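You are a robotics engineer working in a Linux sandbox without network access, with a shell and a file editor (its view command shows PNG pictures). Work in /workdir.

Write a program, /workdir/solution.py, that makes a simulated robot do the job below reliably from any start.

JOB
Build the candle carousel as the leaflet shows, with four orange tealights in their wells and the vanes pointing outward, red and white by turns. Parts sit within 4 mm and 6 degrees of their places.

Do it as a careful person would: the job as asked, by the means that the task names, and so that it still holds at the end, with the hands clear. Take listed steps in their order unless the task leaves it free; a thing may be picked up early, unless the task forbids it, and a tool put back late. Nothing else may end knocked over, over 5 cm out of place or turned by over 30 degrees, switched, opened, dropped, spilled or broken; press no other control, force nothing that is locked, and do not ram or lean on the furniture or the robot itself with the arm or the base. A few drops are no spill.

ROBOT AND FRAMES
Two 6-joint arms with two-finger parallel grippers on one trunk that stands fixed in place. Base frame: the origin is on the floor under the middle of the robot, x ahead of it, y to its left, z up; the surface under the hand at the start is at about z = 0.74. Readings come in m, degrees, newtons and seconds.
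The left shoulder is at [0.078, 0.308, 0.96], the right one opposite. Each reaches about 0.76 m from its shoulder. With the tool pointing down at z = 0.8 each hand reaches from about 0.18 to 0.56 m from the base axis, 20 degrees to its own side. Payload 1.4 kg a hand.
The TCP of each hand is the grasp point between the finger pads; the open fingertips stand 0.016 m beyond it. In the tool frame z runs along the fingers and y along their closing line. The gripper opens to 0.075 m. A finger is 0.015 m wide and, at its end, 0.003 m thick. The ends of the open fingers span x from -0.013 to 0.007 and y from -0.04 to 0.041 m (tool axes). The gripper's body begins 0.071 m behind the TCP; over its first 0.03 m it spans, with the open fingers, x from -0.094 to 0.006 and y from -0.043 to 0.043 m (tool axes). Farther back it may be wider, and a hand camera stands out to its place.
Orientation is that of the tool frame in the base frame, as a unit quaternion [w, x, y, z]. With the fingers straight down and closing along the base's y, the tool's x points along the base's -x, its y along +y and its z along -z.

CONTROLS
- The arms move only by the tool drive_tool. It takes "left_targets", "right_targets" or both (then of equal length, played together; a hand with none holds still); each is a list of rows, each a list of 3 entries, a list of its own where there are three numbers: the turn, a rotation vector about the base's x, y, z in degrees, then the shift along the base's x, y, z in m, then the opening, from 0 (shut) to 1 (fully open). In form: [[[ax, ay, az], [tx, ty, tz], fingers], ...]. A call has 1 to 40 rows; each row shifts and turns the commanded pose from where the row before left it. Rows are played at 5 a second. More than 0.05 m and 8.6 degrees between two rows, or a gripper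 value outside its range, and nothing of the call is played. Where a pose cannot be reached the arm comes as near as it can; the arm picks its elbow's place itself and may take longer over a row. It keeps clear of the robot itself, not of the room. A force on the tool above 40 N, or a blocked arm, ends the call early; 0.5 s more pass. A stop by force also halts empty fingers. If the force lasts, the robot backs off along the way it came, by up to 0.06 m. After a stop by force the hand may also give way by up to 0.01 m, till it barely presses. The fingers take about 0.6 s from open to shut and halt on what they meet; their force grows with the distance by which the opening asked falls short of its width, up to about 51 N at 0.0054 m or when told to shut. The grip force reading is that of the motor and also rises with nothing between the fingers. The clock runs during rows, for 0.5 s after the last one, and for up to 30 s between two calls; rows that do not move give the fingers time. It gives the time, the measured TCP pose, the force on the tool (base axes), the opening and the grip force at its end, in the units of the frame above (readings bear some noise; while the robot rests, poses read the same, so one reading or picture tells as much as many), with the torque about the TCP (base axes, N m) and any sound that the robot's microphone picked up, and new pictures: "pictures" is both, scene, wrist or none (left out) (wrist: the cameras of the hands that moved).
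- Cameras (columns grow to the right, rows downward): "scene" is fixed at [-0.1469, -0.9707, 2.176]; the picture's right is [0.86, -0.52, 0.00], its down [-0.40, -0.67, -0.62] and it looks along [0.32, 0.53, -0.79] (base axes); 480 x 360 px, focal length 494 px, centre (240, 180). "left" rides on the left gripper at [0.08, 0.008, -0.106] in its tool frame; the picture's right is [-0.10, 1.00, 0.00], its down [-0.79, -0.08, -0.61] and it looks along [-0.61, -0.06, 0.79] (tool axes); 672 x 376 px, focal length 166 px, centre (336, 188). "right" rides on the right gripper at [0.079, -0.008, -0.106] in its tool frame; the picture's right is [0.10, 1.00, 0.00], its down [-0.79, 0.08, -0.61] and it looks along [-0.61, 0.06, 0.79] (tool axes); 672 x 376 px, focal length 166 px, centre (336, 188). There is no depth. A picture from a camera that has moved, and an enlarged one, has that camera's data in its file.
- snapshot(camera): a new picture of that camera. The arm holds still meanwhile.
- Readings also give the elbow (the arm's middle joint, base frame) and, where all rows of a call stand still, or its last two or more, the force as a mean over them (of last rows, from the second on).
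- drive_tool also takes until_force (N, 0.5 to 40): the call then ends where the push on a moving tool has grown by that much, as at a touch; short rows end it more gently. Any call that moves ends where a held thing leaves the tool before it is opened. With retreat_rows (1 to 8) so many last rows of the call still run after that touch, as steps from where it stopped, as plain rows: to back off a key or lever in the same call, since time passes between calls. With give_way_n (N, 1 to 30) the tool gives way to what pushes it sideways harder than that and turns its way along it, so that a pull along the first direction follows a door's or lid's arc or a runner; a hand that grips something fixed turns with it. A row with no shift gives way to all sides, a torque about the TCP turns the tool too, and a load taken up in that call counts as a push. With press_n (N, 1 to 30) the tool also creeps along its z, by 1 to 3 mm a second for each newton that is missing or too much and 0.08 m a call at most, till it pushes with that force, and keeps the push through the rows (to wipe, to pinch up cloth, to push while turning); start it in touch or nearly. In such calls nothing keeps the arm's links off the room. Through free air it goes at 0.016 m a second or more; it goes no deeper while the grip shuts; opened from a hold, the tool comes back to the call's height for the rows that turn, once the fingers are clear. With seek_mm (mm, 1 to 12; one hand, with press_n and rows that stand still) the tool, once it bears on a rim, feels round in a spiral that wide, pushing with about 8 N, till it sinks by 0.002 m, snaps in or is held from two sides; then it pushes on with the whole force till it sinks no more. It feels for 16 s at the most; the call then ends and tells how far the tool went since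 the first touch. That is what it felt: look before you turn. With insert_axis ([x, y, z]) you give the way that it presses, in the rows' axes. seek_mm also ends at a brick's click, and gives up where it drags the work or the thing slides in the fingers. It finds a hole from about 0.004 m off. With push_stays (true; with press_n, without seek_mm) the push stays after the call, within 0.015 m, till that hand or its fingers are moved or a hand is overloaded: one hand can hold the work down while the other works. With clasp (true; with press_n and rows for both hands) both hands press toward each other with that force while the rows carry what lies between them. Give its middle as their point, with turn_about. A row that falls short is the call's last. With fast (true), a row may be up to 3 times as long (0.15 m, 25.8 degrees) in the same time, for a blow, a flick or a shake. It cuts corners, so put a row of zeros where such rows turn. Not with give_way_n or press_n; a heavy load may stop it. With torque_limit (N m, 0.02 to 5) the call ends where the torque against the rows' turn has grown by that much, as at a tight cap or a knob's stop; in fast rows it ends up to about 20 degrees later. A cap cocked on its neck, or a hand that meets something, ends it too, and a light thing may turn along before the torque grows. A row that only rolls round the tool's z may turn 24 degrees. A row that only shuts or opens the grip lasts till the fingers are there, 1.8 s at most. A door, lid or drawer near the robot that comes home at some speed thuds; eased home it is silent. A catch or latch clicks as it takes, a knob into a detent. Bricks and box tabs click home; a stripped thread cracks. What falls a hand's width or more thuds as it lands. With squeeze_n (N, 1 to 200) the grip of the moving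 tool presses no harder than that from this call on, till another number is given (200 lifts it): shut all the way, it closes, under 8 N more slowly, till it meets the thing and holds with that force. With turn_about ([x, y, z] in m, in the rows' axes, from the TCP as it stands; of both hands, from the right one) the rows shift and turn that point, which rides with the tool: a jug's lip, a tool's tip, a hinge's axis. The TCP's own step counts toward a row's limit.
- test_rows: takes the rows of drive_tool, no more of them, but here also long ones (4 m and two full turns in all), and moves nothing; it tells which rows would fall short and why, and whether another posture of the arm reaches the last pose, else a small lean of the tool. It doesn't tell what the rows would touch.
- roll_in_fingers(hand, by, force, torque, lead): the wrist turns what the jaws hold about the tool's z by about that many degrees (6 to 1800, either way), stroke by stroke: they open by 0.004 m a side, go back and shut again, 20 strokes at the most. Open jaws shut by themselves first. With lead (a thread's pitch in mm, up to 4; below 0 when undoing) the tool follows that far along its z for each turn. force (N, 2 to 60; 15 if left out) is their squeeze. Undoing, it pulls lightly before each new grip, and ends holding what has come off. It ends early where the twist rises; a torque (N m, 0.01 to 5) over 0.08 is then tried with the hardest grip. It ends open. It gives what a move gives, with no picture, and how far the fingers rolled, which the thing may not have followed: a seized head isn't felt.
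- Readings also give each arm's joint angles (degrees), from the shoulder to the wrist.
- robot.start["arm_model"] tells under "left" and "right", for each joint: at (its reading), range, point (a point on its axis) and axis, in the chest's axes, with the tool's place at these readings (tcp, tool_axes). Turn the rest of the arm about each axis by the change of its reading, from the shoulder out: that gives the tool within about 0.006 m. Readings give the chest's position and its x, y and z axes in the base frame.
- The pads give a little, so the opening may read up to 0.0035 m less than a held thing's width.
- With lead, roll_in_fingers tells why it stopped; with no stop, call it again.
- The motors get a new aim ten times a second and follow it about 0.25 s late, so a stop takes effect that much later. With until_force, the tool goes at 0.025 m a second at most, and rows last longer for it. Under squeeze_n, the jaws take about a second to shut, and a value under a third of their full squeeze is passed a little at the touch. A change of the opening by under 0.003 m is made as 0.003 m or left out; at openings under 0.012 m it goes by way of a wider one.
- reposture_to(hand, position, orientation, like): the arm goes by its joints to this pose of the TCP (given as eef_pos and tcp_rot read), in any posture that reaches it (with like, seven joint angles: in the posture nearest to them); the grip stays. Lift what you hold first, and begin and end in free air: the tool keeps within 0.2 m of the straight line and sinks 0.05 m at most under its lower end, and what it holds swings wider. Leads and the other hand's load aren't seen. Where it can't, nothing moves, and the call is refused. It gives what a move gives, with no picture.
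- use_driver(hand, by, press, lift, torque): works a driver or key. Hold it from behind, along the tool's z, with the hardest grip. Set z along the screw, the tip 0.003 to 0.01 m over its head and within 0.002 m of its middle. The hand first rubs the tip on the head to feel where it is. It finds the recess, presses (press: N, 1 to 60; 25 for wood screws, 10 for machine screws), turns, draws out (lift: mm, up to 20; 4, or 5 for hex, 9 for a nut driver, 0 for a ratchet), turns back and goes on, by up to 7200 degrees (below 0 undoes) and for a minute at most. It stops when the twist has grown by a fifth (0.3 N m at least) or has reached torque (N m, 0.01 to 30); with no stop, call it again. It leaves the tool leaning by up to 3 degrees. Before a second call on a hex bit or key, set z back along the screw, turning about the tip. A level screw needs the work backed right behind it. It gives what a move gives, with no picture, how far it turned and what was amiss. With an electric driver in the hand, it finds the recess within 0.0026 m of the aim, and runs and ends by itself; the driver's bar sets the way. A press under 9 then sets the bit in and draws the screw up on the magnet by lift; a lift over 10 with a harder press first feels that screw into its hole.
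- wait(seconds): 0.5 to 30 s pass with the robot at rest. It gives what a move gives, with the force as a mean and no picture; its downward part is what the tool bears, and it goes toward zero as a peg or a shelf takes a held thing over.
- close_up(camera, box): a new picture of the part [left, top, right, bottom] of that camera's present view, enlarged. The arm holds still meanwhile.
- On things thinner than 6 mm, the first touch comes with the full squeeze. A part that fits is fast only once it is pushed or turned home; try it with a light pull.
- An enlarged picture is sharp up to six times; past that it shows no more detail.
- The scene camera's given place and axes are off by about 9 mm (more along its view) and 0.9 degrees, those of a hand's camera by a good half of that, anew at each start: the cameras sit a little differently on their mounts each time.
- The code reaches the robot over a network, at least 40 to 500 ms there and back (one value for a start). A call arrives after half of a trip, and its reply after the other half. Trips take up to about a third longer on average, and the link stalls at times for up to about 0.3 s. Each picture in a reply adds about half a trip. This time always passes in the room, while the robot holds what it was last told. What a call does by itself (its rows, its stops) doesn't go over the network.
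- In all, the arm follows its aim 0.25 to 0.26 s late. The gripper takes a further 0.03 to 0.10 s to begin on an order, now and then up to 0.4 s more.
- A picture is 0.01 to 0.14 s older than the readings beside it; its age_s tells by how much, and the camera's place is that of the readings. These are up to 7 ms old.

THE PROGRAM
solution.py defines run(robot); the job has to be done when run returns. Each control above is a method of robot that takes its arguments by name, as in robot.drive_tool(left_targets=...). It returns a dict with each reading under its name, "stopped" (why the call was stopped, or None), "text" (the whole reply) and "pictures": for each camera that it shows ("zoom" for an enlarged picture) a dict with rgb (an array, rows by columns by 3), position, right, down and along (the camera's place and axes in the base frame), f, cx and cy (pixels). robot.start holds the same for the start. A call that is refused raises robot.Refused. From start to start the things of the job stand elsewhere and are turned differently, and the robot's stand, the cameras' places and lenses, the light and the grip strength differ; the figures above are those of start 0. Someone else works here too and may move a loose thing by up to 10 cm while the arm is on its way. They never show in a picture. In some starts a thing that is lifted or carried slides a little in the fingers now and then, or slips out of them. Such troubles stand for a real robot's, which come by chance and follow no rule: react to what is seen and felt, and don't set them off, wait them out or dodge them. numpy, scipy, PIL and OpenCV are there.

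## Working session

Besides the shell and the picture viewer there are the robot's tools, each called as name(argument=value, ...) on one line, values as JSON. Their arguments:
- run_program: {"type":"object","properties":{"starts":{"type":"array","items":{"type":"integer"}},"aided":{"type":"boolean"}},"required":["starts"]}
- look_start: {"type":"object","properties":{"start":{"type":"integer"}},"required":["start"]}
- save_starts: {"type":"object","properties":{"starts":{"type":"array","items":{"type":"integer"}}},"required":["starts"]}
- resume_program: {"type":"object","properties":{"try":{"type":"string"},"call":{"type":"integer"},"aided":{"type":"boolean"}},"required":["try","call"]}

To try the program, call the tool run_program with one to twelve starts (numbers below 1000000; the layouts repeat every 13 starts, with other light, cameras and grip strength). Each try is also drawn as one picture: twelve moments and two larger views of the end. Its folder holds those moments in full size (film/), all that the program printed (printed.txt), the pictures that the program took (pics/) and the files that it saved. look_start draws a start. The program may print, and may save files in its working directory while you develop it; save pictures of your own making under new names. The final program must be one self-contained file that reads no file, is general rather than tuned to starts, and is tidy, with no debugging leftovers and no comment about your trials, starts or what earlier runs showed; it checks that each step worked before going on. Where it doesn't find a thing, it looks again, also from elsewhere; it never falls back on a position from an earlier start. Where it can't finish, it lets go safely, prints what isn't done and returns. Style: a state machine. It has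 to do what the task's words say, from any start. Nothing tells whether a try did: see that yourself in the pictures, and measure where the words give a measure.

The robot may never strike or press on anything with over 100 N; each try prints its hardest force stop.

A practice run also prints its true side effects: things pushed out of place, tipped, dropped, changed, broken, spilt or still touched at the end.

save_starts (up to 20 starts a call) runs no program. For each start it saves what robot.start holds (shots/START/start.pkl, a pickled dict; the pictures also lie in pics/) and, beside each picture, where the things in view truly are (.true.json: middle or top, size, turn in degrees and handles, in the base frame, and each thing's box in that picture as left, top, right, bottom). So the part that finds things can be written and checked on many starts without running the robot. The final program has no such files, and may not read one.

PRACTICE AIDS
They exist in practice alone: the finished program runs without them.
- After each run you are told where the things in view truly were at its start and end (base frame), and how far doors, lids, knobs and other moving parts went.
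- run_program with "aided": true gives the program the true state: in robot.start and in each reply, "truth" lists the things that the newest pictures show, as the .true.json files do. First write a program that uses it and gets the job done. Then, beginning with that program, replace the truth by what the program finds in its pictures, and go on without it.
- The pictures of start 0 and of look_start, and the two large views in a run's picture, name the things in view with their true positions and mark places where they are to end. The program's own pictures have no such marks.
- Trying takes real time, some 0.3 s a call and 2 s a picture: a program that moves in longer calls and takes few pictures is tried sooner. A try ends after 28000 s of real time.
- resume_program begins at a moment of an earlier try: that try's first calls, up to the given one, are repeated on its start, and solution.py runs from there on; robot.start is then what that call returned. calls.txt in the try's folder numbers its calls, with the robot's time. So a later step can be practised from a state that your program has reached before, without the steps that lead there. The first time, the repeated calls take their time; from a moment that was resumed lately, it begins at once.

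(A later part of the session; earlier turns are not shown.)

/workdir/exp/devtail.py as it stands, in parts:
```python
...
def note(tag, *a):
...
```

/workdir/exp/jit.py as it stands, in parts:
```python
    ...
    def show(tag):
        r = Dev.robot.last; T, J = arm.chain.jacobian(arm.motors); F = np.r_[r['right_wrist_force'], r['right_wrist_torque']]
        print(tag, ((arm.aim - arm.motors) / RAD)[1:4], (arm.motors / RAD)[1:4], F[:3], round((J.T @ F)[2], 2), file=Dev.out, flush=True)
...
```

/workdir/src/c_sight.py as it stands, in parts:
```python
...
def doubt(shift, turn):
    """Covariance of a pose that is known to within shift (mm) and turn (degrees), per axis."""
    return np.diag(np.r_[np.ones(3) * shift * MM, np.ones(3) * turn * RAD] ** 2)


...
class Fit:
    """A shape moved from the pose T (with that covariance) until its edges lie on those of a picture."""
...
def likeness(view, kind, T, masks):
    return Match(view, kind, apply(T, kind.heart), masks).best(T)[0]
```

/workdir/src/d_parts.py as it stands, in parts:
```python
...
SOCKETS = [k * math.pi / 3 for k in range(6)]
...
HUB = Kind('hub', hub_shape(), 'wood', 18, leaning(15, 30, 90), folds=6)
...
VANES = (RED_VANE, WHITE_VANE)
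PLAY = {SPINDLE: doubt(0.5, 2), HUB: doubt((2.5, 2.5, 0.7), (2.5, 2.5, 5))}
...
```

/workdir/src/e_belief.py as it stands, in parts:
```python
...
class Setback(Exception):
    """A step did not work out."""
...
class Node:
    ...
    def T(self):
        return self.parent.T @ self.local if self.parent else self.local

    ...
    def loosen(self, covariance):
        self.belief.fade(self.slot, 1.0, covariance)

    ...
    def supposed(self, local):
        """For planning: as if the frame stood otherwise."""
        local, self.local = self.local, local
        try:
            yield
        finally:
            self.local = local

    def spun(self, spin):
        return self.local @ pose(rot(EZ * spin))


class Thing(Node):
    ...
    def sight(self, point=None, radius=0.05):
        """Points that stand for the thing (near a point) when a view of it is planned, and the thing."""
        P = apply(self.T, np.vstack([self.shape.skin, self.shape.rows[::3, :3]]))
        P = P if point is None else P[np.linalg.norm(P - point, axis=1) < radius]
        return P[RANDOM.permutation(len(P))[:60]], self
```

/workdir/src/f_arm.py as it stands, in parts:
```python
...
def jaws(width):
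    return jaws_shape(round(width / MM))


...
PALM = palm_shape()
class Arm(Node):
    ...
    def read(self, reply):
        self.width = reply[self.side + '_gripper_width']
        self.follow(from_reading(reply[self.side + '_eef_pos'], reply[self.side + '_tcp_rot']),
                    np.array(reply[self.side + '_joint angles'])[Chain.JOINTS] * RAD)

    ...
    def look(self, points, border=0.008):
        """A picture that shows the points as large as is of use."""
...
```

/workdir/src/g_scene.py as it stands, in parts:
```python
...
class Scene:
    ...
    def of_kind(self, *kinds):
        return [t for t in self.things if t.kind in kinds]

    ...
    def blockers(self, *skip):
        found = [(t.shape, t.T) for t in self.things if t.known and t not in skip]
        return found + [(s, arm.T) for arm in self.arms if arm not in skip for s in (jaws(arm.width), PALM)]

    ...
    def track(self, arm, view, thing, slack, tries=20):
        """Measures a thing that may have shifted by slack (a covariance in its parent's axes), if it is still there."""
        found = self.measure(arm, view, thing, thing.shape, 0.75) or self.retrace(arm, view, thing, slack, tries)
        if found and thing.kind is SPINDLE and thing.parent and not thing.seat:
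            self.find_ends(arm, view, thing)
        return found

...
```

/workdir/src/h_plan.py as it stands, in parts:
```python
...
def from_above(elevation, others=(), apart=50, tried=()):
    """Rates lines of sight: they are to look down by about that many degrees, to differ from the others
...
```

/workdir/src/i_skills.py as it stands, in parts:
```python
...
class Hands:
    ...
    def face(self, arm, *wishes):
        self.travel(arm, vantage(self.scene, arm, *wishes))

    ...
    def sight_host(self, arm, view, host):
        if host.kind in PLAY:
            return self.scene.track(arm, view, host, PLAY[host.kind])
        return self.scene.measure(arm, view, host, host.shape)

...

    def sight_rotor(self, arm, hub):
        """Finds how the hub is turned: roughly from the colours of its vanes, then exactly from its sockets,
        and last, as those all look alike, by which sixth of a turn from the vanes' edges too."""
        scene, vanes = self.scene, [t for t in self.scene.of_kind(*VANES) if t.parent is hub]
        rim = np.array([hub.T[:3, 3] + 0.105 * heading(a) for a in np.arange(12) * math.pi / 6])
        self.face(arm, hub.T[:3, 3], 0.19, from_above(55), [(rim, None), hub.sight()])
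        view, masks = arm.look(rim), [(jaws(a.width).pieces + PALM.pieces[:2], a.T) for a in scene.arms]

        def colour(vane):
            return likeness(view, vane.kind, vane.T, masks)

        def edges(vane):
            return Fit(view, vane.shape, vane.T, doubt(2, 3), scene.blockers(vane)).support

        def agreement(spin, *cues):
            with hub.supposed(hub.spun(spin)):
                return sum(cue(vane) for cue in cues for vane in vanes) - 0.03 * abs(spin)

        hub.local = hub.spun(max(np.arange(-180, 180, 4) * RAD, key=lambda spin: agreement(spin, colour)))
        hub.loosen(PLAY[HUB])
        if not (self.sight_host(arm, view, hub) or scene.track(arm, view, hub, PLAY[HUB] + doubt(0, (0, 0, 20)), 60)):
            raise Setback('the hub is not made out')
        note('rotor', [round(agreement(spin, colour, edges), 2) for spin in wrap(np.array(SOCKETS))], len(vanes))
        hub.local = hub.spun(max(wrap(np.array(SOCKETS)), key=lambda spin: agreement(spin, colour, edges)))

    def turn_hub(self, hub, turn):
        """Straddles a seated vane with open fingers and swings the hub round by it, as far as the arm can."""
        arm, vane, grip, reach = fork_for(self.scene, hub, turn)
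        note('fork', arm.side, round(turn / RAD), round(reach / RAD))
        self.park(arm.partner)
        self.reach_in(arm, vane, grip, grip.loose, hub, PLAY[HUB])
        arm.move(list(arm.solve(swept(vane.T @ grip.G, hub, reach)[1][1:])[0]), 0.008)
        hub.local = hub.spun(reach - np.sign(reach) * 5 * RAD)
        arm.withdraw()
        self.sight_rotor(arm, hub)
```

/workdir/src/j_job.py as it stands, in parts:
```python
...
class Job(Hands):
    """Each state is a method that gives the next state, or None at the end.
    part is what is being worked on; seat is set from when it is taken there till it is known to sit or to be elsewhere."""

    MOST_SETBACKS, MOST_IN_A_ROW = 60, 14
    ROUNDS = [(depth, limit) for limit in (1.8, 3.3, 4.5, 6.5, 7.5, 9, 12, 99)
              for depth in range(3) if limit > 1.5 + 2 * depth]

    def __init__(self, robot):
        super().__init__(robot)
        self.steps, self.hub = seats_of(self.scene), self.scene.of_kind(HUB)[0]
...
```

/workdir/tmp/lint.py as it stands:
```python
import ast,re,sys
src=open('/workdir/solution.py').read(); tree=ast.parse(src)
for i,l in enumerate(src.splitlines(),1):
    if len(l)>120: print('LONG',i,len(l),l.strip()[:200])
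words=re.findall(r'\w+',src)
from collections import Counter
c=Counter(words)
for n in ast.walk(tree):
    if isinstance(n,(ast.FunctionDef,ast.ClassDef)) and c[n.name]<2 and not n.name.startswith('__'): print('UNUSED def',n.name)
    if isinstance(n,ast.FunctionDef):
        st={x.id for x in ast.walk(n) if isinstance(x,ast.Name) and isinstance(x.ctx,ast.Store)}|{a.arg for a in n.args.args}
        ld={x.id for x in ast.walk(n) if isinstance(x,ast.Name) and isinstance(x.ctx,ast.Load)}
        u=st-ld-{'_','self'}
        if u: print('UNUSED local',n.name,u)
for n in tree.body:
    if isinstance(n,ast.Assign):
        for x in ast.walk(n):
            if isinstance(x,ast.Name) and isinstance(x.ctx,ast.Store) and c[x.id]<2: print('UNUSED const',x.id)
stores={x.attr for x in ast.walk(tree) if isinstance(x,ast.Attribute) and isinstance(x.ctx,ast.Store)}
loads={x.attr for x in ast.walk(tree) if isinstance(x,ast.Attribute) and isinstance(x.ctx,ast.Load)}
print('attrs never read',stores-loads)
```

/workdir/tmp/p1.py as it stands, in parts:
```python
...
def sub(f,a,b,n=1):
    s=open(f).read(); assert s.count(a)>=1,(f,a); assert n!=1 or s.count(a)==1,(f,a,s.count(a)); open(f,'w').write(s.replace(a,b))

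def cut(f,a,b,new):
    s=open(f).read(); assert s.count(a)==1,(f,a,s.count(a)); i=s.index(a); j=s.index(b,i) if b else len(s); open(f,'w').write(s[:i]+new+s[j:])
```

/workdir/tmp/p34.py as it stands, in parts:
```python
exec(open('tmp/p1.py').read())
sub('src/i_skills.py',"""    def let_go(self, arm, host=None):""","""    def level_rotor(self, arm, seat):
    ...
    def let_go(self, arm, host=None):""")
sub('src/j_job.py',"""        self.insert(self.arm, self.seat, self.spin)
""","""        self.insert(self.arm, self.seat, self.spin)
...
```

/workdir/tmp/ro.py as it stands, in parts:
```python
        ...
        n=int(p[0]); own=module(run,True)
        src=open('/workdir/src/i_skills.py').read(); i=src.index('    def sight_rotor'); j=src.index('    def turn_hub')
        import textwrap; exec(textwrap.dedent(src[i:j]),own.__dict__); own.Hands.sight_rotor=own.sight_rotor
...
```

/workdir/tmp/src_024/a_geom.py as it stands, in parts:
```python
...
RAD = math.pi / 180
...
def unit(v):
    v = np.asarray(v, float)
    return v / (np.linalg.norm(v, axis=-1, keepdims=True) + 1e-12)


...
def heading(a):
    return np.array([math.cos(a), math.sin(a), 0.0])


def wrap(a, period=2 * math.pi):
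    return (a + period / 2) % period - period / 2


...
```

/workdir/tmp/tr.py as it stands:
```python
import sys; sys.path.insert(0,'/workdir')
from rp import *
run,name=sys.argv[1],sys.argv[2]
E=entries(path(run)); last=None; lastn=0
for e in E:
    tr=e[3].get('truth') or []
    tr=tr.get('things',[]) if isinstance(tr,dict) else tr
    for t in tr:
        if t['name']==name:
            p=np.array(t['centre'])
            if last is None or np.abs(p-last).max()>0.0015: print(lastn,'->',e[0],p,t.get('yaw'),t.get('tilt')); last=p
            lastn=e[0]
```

View /workdir/tmp/m.png

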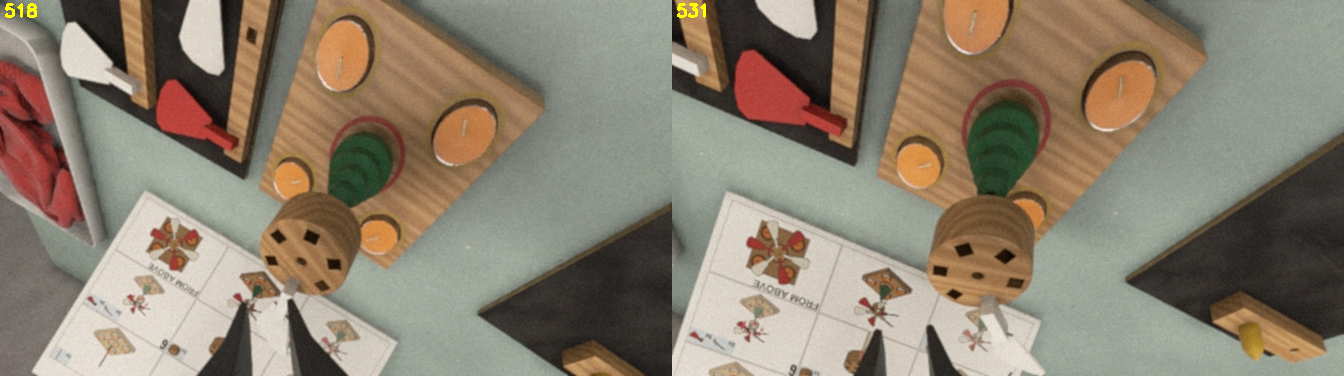

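```bash
cd /workdir && grep -n "def likeness" -A32 src/*.py; ./py tmp/tr.py 033_start1511 "white vane" | head -60
```

```text
src/c_sight.py:241:def likeness(view, kind, T, masks):
src/c_sight.py-242-    return Match(view, kind, apply(T, kind.heart), masks).best(T)[0]
0 -> 0 [ 0.506 -0.086  0.756] -8.0 36
0 -> 0 [ 0.429 -0.195  0.765] -89.0 2
0 -> 0 [ 0.589 -0.193  0.765] -89.0 2
0 -> 1 [ 0.506 -0.086  0.756] -8.0 36
1 -> 1 [ 0.429 -0.195  0.765] -89.0 2
1 -> 1 [ 0.589 -0.193  0.765] -89.0 2
1 -> 2 [ 0.506 -0.086  0.756] -8.0 36
2 -> 2 [ 0.429 -0.195  0.765] -89.0 2
2 -> 2 [ 0.589 -0.193  0.765] -89.0 2
2 -> 3 [ 0.506 -0.086  0.756] -8.0 36
3 -> 3 [ 0.429 -0.195  0.765] -89.0 2
3 -> 3 [ 0.589 -0.193  0.765] -89.0 2
3 -> 4 [ 0.506 -0.086  0.756] -8.0 36
4 -> 4 [ 0.429 -0.195  0.765] -89.0 2
4 -> 4 [ 0.589 -0.193  0.765] -89.0 2
4 -> 5 [ 0.506 -0.086  0.756] -8.0 36
5 -> 5 [ 0.429 -0.195  0.765] -89.0 2
5 -> 5 [ 0.589 -0.193  0.765] -89.0 2
5 -> 6 [ 0.506 -0.086  0.756] -8.0 36
6 -> 6 [ 0.429 -0.195  0.765] -89.0 2
6 -> 6 [ 0.589 -0.193  0.765] -89.0 2
6 -> 7 [ 0.506 -0.086  0.756] -8.0 36
7 -> 7 [ 0.429 -0.195  0.765] -89.0 2
7 -> 7 [ 0.589 -0.193  0.765] -89.0 2
7 -> 8 [ 0.506 -0.086  0.756] -8.0 36
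8 -> 8 [ 0.429 -0.195  0.765] -89.0 2
8 -> 8 [ 0.589 -0.193  0.765] -89.0 2
8 -> 9 [ 0.506 -0.086  0.756] -8.0 36
9 -> 9 [ 0.429 -0.195  0.765] -89.0 2
9 -> 9 [ 0.589 -0.193  0.765] -89.0 2
9 -> 10 [ 0.506 -0.086  0.756] -8.0 36
10 -> 10 [ 0.429 -0.195  0.765] -89.0 2
10 -> 10 [ 0.589 -0.193  0.765] -89.0 2
10 -> 11 [ 0.506 -0.086  0.756] -8.0 36
11 -> 11 [ 0.429 -0.195  0.765] -89.0 2
11 -> 11 [ 0.589 -0.193  0.765] -89.0 2
11 -> 12 [ 0.506 -0.086  0.756] -8.0 36
12 -> 12 [ 0.429 -0.195  0.765] -89.0 2
12 -> 12 [ 0.589 -0.193  0.765] -89.0 2
12 -> 13 [ 0.506 -0.086  0.756] -8.0 36
13 -> 13 [ 0.429 -0.195  0.765] -89.0 2
13 -> 13 [ 0.589 -0.193  0.765] -89.0 2
13 -> 14 [ 0.506 -0.086  0.756] -8.0 36
14 -> 14 [ 0.429 -0.195  0.765] -89.0 2
14 -> 14 [ 0.589 -0.193  0.765] -89.0 2
14 -> 15 [ 0.506 -0.086  0.756] -8.0 36
15 -> 15 [ 0.429 -0.195  0.765] -89.0 2
15 -> 15 [ 0.589 -0.193  0.765] -89.0 2
15 -> 16 [ 0.506 -0.086  0.756] -8.0 36
16 -> 16 [ 0.429 -0.195  0.765] -89.0 2
16 -> 16 [ 0.589 -0.193  0.765] -89.0 2
16 -> 17 [ 0.506 -0.086  0.756] -8.0 36
17 -> 17 [ 0.429 -0.195  0.765] -89.0 2
17 -> 17 [ 0.589 -0.193  0.765] -89.0 2
17 -> 18 [ 0.506 -0.086  0.756] -8.0 36
18 -> 18 [ 0.429 -0.195  0.765] -89.0 2
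18 -> 18 [ 0.589 -0.193  0.765] -89.0 2
18 -> 19 [ 0.506 -0.086  0.756] -8.0 36
19 -> 19 [ 0.429 -0.195  0.765] -89.0 2
19 -> 19 [ 0.589 -0.193  0.765] -89.0 2Traceback (most recent call last):
  File "/workdir/tmp/tr.py", line 11, in <module>
    if last is None or np.abs(p-last).max()>0.0015: print(lastn,'->',e[0],p,t.get('yaw'),t.get('tilt')); last=p
                                                    ~~~~~^^^^^^^^^^^^^^^^^^^^^^^^^^^^^^^^^^^^^^^^^^^^^^
BrokenPipeError: [Errno 32] Broken pipe
```

```bash
cd /workdir && cat > tmp/e1.py <<'EOF'
exec(open('tmp/p1.py').read())
cut('src/i_skills.py','    def sight_rotor(self, arm, hub):','    def turn_hub(self','''    def vanes_show(self, view, hub, spins, closely=False):
        """For each spin of the hub, how well the colours of its vanes would suit the picture; closely, the edges too."""
        scene, vanes = self.scene, [t for t in self.scene.of_kind(*VANES) if t.parent is hub]
        masks, marks = [(jaws(arm.width).pieces + PALM.pieces[:2], arm.T) for arm in scene.arms], -0.03 * np.abs(spins)
        for (i, spin), vane in itertools.product(enumerate(spins), vanes):
            with hub.supposed(hub.spun(spin)):
                marks[i] += likeness(view, vane.kind, vane.T, masks)
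                marks[i] += closely and Fit(view, vane.shape, vane.T, doubt(2, 3), scene.blockers(vane)).support
        return marks - 1.2 * len(vanes)

    def sight_rotor(self, arm, hub):
        """Finds how the hub is turned: roughly from the colours of its vanes, then exactly from its sockets,
        and last, as those all look alike, by which sixth of a turn. If that is in doubt, it looks from other sides."""
        rim = np.array([hub.T[:3, 3] + 0.105 * heading(a) for a in np.arange(12) * math.pi / 6])
        spins, sixths, ways, votes = np.arange(-180, 180, 4) * RAD, wrap(np.array(SOCKETS)), [], []
        while len(ways) < 3 and not (votes and sum(votes).max() >= 0):
            self.face(arm, hub.T[:3, 3], 0.19, from_above(55, ways), [(rim, None), hub.sight()])
            view = arm.look(rim)
            ways.append(unit(hub.middle - view.eye))
            if not votes:
                hub.local = hub.spun(spins[self.vanes_show(view, hub, spins).argmax()])
            hub.loosen(PLAY[HUB])
            if self.sight_host(arm, view, hub) or self.scene.track(arm, view, hub, PLAY[HUB] + doubt(0, (0, 0, 20)), 60):
                votes.append(self.vanes_show(view, hub, sixths, True))
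                note('rotor', votes[-1])
        if not votes:
            raise Setback('the hub is not made out')
        hub.local = hub.spun(sixths[sum(votes).argmax()])

''')
sub('src/j_job.py','''    part is what is being worked on; seat is set from when it is taken there till it is known to sit or to be elsewhere."""''',
'''    part is what is being worked on; seat is set from when it is taken there till it sits or is found elsewhere."""''')
EOF
./py tmp/e1.py; cat tmp/p1.py; grep -n "def from_above" -A22 src/h_plan.py; grep -n "def supposed" -B2 -A14 src/e_belief.py; grep -n "def spun" -A6 src/e_belief.py; grep -n "SOCKETS" src/*.py | head -4
```

```text
import re
def sub(f,a,b,n=1):
    s=open(f).read(); assert s.count(a)>=1,(f,a); assert n!=1 or s.count(a)==1,(f,a,s.count(a)); open(f,'w').write(s.replace(a,b))

def cut(f,a,b,new):
    s=open(f).read(); assert s.count(a)==1,(f,a,s.count(a)); i=s.index(a); j=s.index(b,i) if b else len(s); open(f,'w').write(s[:i]+new+s[j:])
194:def from_above(elevation, others=(), apart=50, tried=()):
195-    """Rates lines of sight: they are to look down by about that many degrees, to differ from the others
196-    by the angle apart, and a little from those that were tried."""
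197-    def rate(ways, _):
198-        cost = ((np.arcsin(-ways[:, 2]) / RAD - elevation) / 25) ** 2
199-        for other, least in [(way, apart) for way in others] + [(way, 30) for way in tried]:
200-            cost += 4 * (1 - np.minimum(np.arccos(np.abs(ways @ other).clip(0, 1)) / (least * RAD), 1)) ** 2
201-        return cost
202-    return rate
203-
204-
205-# ---------------------------------------------------------------- how to get a part to its seat
206-
207-SPINS = np.array([pose(rot(EZ * a * RAD)) for a in range(0, 360, 10)])
208-
209-
210-class Seat:
211-    """A place on a host. The part's tip (a height on its axis) goes in at the mouth by depth, if it is aimed to within
212-    leeway; it is let go when it has no more than fall to go. All are given in mm."""
213-
214-    def __init__(self, kind, host, mouth, tip, depth, leeway, fall=0.0, turn=0.0):
215-        self.kind, self.host, self.part = kind, host, None
216-        self.tip, self.depth, self.leeway, self.fall = tip * MM * EZ, depth * MM, leeway, fall * MM
88-
89-    @contextlib.contextmanager
90:    def supposed(self, local):
91-        """For planning: as if the frame stood otherwise."""
92-        local, self.local = self.local, local
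93-        try:
94-            yield
95-        finally:
96-            self.local = local
97-
98-    def spun(self, spin):
99-        return self.local @ pose(rot(EZ * spin))
100-
101-
102-class Thing(Node):
103-    """One thing of the job. seat is its place once it has been put there. One that was seen but is no longer known
104-    keeps its last pose, and is kept clear of there."""
98:    def spun(self, spin):
99-        return self.local @ pose(rot(EZ * spin))
100-
101-
102-class Thing(Node):
103-    """One thing of the job. seat is its place once it has been put there. One that was seen but is no longer known
104-    keeps its last pose, and is kept clear of there."""
src/d_parts.py:7:SOCKETS = [k * math.pi / 3 for k in range(6)]
src/d_parts.py:77:    for a in SOCKETS:
src/i_skills.py:426:        spins, sixths, ways, votes = np.arange(-180, 180, 4) * RAD, wrap(np.array(SOCKETS)), [], []
src/j_job.py:13:             for kind, a in zip(VANES * 3, SOCKETS)],
```

```bash
cd /workdir && cat > tmp/e1.py <<'EOF'
exec(open('tmp/p1.py').read())
cut('src/i_skills.py','    def vanes_show(self','    def turn_hub(self','''    def vanes_show(self, view, hub, spins, closely=False):
        """For each spin of the hub, how well its vanes would suit the picture by colour and, closely, by their edges.
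        A close mark is above zero where they clearly show."""
        scene, vanes = self.scene, [t for t in self.scene.of_kind(*VANES) if t.parent is hub]
        masks, marks = [(jaws(arm.width).pieces + PALM.pieces[:2], arm.T) for arm in scene.arms], -0.03 * np.abs(spins)
        for (i, spin), vane in itertools.product(enumerate(spins), vanes):
            with hub.supposed(hub.spun(spin)):
                marks[i] += likeness(view, vane.kind, vane.T, masks)
                marks[i] += closely and Fit(view, vane.shape, vane.T, doubt(2, 3), scene.blockers(vane)).support
        return marks - 1.2 * len(vanes)

    def sight_rotor(self, arm, hub):
        """Finds how the hub is turned: roughly from the colours of its vanes, then exactly from its sockets,
        and last, as those all look alike, by which sixth of a turn. While that is in doubt it looks from elsewhere."""
        scene, ways, votes = self.scene, [], np.zeros(6)
        rim = np.array([hub.T[:3, 3] + 0.105 * heading(a) for a in np.arange(12) * math.pi / 6])
        spins, sixths = np.arange(-180, 180, 4) * RAD, wrap(np.array(SOCKETS))
        while len(ways) < 3 and (votes[0] < 0 or not votes.any()):
            self.face(arm, hub.T[:3, 3], 0.19, from_above(55, ways), [(rim, None), hub.sight()])
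            view = arm.look(rim)
            ways.append(unit(hub.middle - view.eye))
            if not votes.any():
                hub.local = hub.spun(spins[self.vanes_show(view, hub, spins).argmax()])
            hub.loosen(PLAY[HUB])
            if self.sight_host(arm, view, hub) or scene.track(arm, view, hub, PLAY[HUB] + doubt(0, (0, 0, 20)), 60):
                votes += self.vanes_show(view, hub, sixths, True)
                note('rotor', votes)
                hub.local, votes = hub.spun(sixths[votes.argmax()]), np.roll(votes, -votes.argmax())
        if not votes.any():
            raise Setback('the hub is not made out')

''')
EOF
./py tmp/e1.py; ./py build.py final && ./py tmp/lint.py; ./py build.py dev; cat src/f_arm.py
```

```text
final 2776 lines
UNUSED local planner {'_turn'}
attrs never read set()
dev 2932 lines


# ---------------------------------------------------------------- arms

OPEN, SHUT, FINGERTIP = 0.075, 0.003, 0.016
STANDOFF, HOVER = 0.035, 0.022
JOINT_SETS = [list(s) for n in range(7) for s in itertools.combinations(range(6), n)]


@functools.lru_cache(maxsize=None)
def jaws_shape(opening):
    """Both fingers in the tool frame; the opening is in mm."""
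    s = Shape()
    stations = [(16, -5, 0, 2.65), (1.7, -17.6, 0, 5.2), (-10.9, -29.1, 0.75, 7.4), (-26, -42.6, 1.6, 13.7),
                (-36, -53, 2.2, 17.9), (-50, -90, 3.1, 23.7)]
    for side in (1, -1):
        rings = [[(x, side * (opening / 2 + y), z) for x, y in ((6, inner), (back, inner), (back, outer), (6, outer))]
                 for z, back, inner, outer in stations]
        for a, b in zip(rings, rings[1:]):
            s.prism(a, b, 'dark', lambda p, q: p[2] == q[2] == 16 or (p[2] != q[2] and (q[2] > -40 or p[0] > 0)))
        s.box((-94, side * opening / 2, -70), (6, side * (opening / 2 + 28), -50), None)
    return s.done()


def jaws(width):
    return jaws_shape(round(width / MM))


def palm_shape():
    """The rail, the camera's rod and the camera."""
    s = Shape(3)
    s.box((-94, -45, -101), (6, 45, -70), None)
    s.box((-20, -13, -114), (45, 13, -98), None)
    s.box((45, -23, -124), (99, 23, -89), None)
    return s.done()


PALM = palm_shape()


class Arm(Node):
    """One arm. As a frame it is the tool, where it truly is; q are the true joint angles."""

    # The filter's flaws per joint: offset, sag under the load, play, and what is left over.
    FLAWS = np.array([[1.0, 1.0, 1.2, 2.5, 2.5, 2.5], [0, 0.08, 0.1, 0.5, 0.7, 0],
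                      [0.04, 0.05, 0.05, 0.04, 0.04, 0.05], [0.13, 0.17, 0.25, 0.35, 0.25, 0.3]]) * RAD
    USUAL = np.array([[0] * 6, [0, 0.05, 0, 0.3, 0.4, 0], [-0.14, -0.05, -0.03, -0.04, -0.06, 0], [0] * 6]) * RAD
    # How far the aim has to lead a joint before it moves up or down against its friction: unloaded, and per N m.
    FRICTION = np.array([[0.57, 0.39, 0.36, 1.03, 1.25, 0.84], [-0.51, -0.35, -0.82, -1.13, -1.19, -0.86]]) * RAD
    BINDING = np.array([[0, 0.12, 0.12, 0.37, 0, 0], [0, -0.2, -0.11, -0.2, 0, 0]]) * RAD
    SCATTER = np.array([0.08, 0.09, 0.15, 0.13, 0.08, 0.1]) * RAD
    SPAN = np.array([[-110, -70, 27, -90, 14, -120], [110, 120, 160, 90, 166, 120]]) * RAD
    RADII = np.array([0.045] * 4 + [0.04] * 5 + [0.042, 0.04, 0.04, 0.034, 0.034])

    def __init__(self, robot, side, belief):
        self.robot, self.side, self.sign, self.belief = robot, side, 1 if side == 'left' else -1, belief
        start = robot.start
        self.chain = Chain(start['arm_model'][side], pose(np.array(start['chest axes']).T, start['chest position']))
        self.shoulder = self.chain.points[0]
        lever = carry(-self.shoulder)
        self.parent = Node(belief, np.eye(4), None, lever @ doubt([1.5, 1.5, 5], [0.4, 0.7, 0.05]) @ lever.T)
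        self.flaws = self.USUAL.copy()
        self.slot = belief.enrol(self, np.diag(self.FLAWS.ravel() ** 2))
        self.mount = pose(frame([-0.609, -0.06 * self.sign, 0.791], [-0.097 * self.sign, 0.9953, 0]),
                          [0.0798, 0.008 * self.sign, -0.1061])
        self.camera = Node(belief, self.mount, self, doubt([5, 3.5, 5], 0.6))
        self.motors, self.play = None, np.zeros(6)
        self.read(start)
        self.aims_at(self.motors, 0)
        self.opening, self.friction, self.cast = 1.0, self.FRICTION.copy(), np.zeros(2)
        self.partner = self.held = self.grip = None

    @property
    def load(self):
        return self.held and (self.held.shape, self.held.local)

    def absorb(self, step):
        self.flaws += step.reshape(4, 6)
        self.place()

    def place(self):
        self.q = self.motors + (self.flaws * self.weights).sum(0)
        self.local, self.J = self.chain.jacobian(self.q)
        self.low = np.maximum(self.chain.low, self.SPAN[0]) + self.flaws[0]
        self.high = np.minimum(self.chain.high, self.SPAN[1]) + self.flaws[0]

    def own_jacobian(self):
        return np.hstack([self.J * w for w in self.weights])

    def loads(self, q):
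        """The torque of the arm's own weight at each joint."""
        T, P, A = self.chain.links(q)
        places = np.array([P[0], *((P[1:4] + P[2:5]) / 2), P[5], apply(T, (-0.044, 0, -0.09))])
        beyond = np.triu(np.ones((6, 6))) * [0, 1.24, 0.85, 0.46, 0.35, 0.6]
        levers = beyond @ places - beyond.sum(1)[:, None] * P
        return 9.81 * (levers[:, 0] * A[:, 1] - levers[:, 1] * A[:, 0])

    def follow(self, T, q):
        """Takes in where the motors are, from the tool's pose as read and rough joint angles."""
        guess, J = self.chain.jacobian(q)
        trust = np.repeat([1e4, 1e3], 3)
        q = q + np.linalg.lstsq(np.vstack([J * trust[:, None], np.eye(6) * 1.5e3]),
                                np.r_[gap(guess, T) * trust, np.zeros(6)], rcond=None)[0]
        if self.motors is not None:
            moved = q - self.motors
            self.play = np.clip(self.play + moved / (0.15 * RAD) * (np.abs(moved) > 0.05 * RAD), -1, 1)
            keep = np.exp(-((np.abs(moved) + 0.3 * np.abs(moved).max()) / (25 * RAD)) ** 1.3)
            self.flaws[3] *= keep
            self.unsettle(keep)
        self.motors, self.weights = q, np.array([np.ones(6), self.loads(q), self.play, np.ones(6)])
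        self.place()

    def unsettle(self, keep):
        self.belief.fade(slice(self.slot.stop - 6, self.slot.stop), keep, np.diag((1 - keep ** 2) * self.FLAWS[3] ** 2))

    def read(self, reply):
        self.width = reply[self.side + '_gripper_width']
        self.follow(from_reading(reply[self.side + '_eef_pos'], reply[self.side + '_tcp_rot']),
                    np.array(reply[self.side + '_joint angles'])[Chain.JOINTS] * RAD)

    def pose_at(self, q):
        return self.parent.T @ self.chain.forward(q)

    def balls(self, q):
        """The tool's pose, and the middles of balls that cover the links."""
        T, P, A = self.chain.links(q)
        motor = unit(P[4] - P[5] - (P[4] - P[5]) @ A[5] * A[5])
        middles = [*np.linspace(P[1], P[2], 5)[1:], *np.linspace(P[2], P[3], 6)[1:], P[4] + 0.025 * motor, P[4],
                   (P[3] + P[5]) / 2, P[5] - 0.01 * T[:3, 2], P[5] + 0.02 * T[:3, 2]]
        return self.parent.T @ T, apply(self.parent.T, middles)

    def outline(self, q, width):
        """The arm as the robot reckons it, unaware of its flaws: the tool's pose, the balls, the hand's pieces."""
        T, balls = self.balls(q + self.motors - self.q)
        back = inv(self.parent.T)
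        return back @ T, apply(back, balls), np.array(jaws(width).pieces + PALM.pieces)

    def solve(self, T):
        """Joint angles for one pose or many, and how far they are from their ends and from awkward postures."""
        q = self.chain.inverse(inv(self.parent.T) @ T)
        return q, np.nan_to_num(np.minimum(q - self.low, self.high - q).min(-1), nan=-1.0)

    def lens(self, T=None):
        whole = self.robot.start['pictures'][self.side]
        C = self.camera.T if T is None else T @ self.camera.local
        return Lens(C, whole['f'], whole['rgb'].shape[1::-1], (whole['cx'], whole['cy']))

    def view(self, picture):
        C = pose(frame(picture['along'], picture['right']), picture['position'])
        self.follow(C @ inv(self.mount), self.motors)
        return View(picture, self.camera.T, self.cast)

    def look(self, points, border=0.008):
        """A picture that shows the points as large as is of use."""
        lens = self.lens()
        uv, depth = lens.project(np.atleast_2d(points))
        scale = lens.f / np.maximum(depth, 0.03)
        low = np.clip(uv - border * scale[:, None], 0, lens.size).min(0)
        high = np.clip(uv + border * scale[:, None], 0, lens.size).max(0)
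        half = lens.size / 2 * min(1, max(*((high - low) / lens.size), 1 / 6, 0.2 * MM * scale.mean()))
        centre = np.clip((low + high) / 2, half, lens.size - half)
        box = [int(round(x)) for x in (*(centre - half), *(centre + half))]
        return self.view(self.robot.close_up(camera=self.side, box=box)['pictures']['zoom'])

    def drive(self, aims, **options):
        """Plays the motors' aims, in rows that are short enough. The robot adds up the rows as it rounds them."""
        rows = []
        for aim in np.clip(aims, self.chain.low + 0.3 * RAD, self.chain.high - 0.3 * RAD):
            step = gap(self.command, self.chain.forward(aim))
            count = int(max(np.linalg.norm(step[:3]) / 0.044, np.linalg.norm(step[3:]) / (7.6 * RAD))) + 1
            for q in np.linspace(self.aim, aim, count + 1)[1:]:
                step = gap(self.command, self.chain.forward(q))
                shift, turn = np.round(step[:3], 4), np.round(step[3:] / RAD, 2)
                rows.append([turn.tolist(), shift.tolist(), self.opening])
                self.command = nudged(self.command, np.r_[shift, turn * RAD])
            self.aim = aim
        for first in range(0, len(rows), 40):
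            reply = self.robot.drive_tool(**{self.side + '_targets': rows[first:first + 40]}, **options)
            self.read(reply)
            if reply['stopped']:
                for arm in (self, self.partner):
                    arm.aims_at(arm.motors, 4)
                raise Setback(f'the {self.side} arm was stopped: {reply["stopped"]}')
            if 'out of reach' in reply['text']:
                self.aims_at(self.motors + self.lead(0, self.q), 6)
                raise Cramped(f'the {self.side} arm fell short')

    def aims_at(self, aim, astray):
        """Takes note of where the robot aims the motors; the next astray moves are to show that more exactly."""
        self.aim, self.command, self.astray, self.leaning = aim.copy(), self.chain.forward(aim), astray, np.zeros(6)

    def lead(self, way, q):
        """How far the aim has to lead the joints for them to move that way (1 or -1), or to stay put (0)."""
        up, down = self.friction + self.BINDING * np.abs(self.loads(q))
        return (up + down) / 2 + way * (up - down) / 2

    def motor_step(self, q):
        return q - self.q - self.flaws[1] * (self.loads(q) - self.weights[1])

    def move(self, path, pace=0.04):
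        """Runs through the joint angles of path, each joint led by its friction; pace is in m a row."""
        goals = [self.motors] + [self.motors + self.motor_step(q) for q in path]
        steps = [gap(self.chain.forward(a), self.chain.forward(b)) for a, b in zip(goals, goals[1:])]
        marks = np.cumsum([0] + [max(np.linalg.norm(s[:3]), 0.33 * np.linalg.norm(s[3:]), 1e-6) for s in steps])
        times = np.linspace(0, 1, int(1.35 * marks[-1] / pace) + 3)
        times = marks[-1] * (0.3 * times + 0.7 * times ** 2 * (3 - 2 * times))
        ways = np.diff(goals, axis=0)
        ways = np.sign(ways) * (np.abs(ways) > 0.04 * RAD)
        aims = [np.array([np.interp(t, marks, column) for column in np.transpose(goals)]) for t in times]
        legs = np.minimum(np.searchsorted(marks, times, 'right'), len(ways)) - 1
        aims = [q + self.lead(ways[leg], q) for leg, q in zip(legs, aims)]
        self.leaning = np.zeros(6)
        self.drive(aims + [aims[-1]] * 3 + [goals[-1] + self.lead(0, goals[-1])])
        note('move', self.side, (goals[-1] - goals[0]) / RAD, (self.motors - goals[-1]) / RAD)
        miss = (goals[-1] - self.motors) * (np.abs(goals[-1] - goals[0]) > 1 * RAD)
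        if self.astray:
            self.aims_at(self.aim - self.astray / 10 * miss, self.astray - 1)
        else:
            self.friction += 0.2 * np.clip(miss, -0.6 * RAD, 0.6 * RAD) * (ways[-1] == [[1], [-1]])
            self.friction = np.clip(self.friction, self.FRICTION - 0.6 * RAD, self.FRICTION + 0.6 * RAD)

    def relax(self):
        """Aims each joint where it is, so that the arm neither creeps nor presses on anything."""
        self.leaning = np.zeros(6)
        self.drive([self.motors + self.lead(0, self.q)] * 2)

    def fingers(self, width, squeeze=10):
        self.opening = min(1.0, width / OPEN)
        self.drive([self.aim] * (3 if width else 7), squeeze_n=squeeze)

    def glide(self, T, pace=0.008, wholly=True):
        """Goes straight to the pose T; if not wholly, then as far as the arm can."""
        step = gap(self.T, T)
        count = int(np.linalg.norm(step[:3]) / 0.009) + 1
        q, room = self.solve(np.array([nudged(self.T, step * (k + 1) / count) for k in range(count)]))
        reached = np.minimum.accumulate(room) > -1 * RAD
        if not reached[-1 if wholly else 0] or (wholly and room[-1] < 0.5 * RAD):
            raise Setback(f'the {self.side} arm cannot reach')
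        self.move(list(q[reached]), pace)

    def withdraw(self):
        """Draws the fingers back along themselves."""
        self.glide(backed(self.T, STANDOFF), wholly=False)

    def best_step(self, point, step, weights):
        """Joint steps for a small step of a point of the hand; weights @ error tells how much an error matters.
        A joint that is left stuck stays exact, so only those move that gain more than they scatter."""
        J = weights @ carry(point - self.T[:3, 3]) @ np.kron(np.eye(2), self.parent.T[:3, :3]) @ self.J
        want, options = weights @ step, []
        scatter = self.SCATTER / (1, 1, math.sin(self.q[2] / 2), 1, 1, 1)
        for joints in JOINT_SETS:
            A, dq = J[:, joints], np.zeros(6)
            dq[joints] = np.linalg.solve(A.T @ A + 300 * np.eye(len(joints)), A.T @ want)
            cost = ((J @ dq - want) ** 2).sum() + ((A * scatter[joints]) ** 2).sum() + 0.3 * len(joints)
            outside = (np.minimum(self.q + dq - self.low, self.high - self.q - dq)[joints] < 0).any()
            options.append((cost + 1e3 * outside, joints, dq))
        return min(options, key=lambda option: option[0])[2]

    def nudge(self, point, step, weights):
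        """Takes such a step if it does any good. A joint is first led a little short; while it goes on the same way,
        it keeps leaning on its friction."""
        dq = self.best_step(point, step, weights)
        if not dq.any():
            return False
        way, q = np.sign(dq), self.q + dq
        note('before nudge', self)
        dq = self.motor_step(q) * np.abs(way)
        going_on = (way == self.leaning) & (way != 0)
        aim = np.where(going_on, self.aim, self.motors + self.lead(way, q) - way * 0.15 * RAD) + dq
        self.drive(np.linspace(aim - dq, aim, int(np.linalg.norm(step[:3]) / 0.004) + 2)[1:])
        self.leaning = way
        note('nudge', dq / RAD, (self.motors - Dev.motors) / RAD, going_on * 1)
        return True
```

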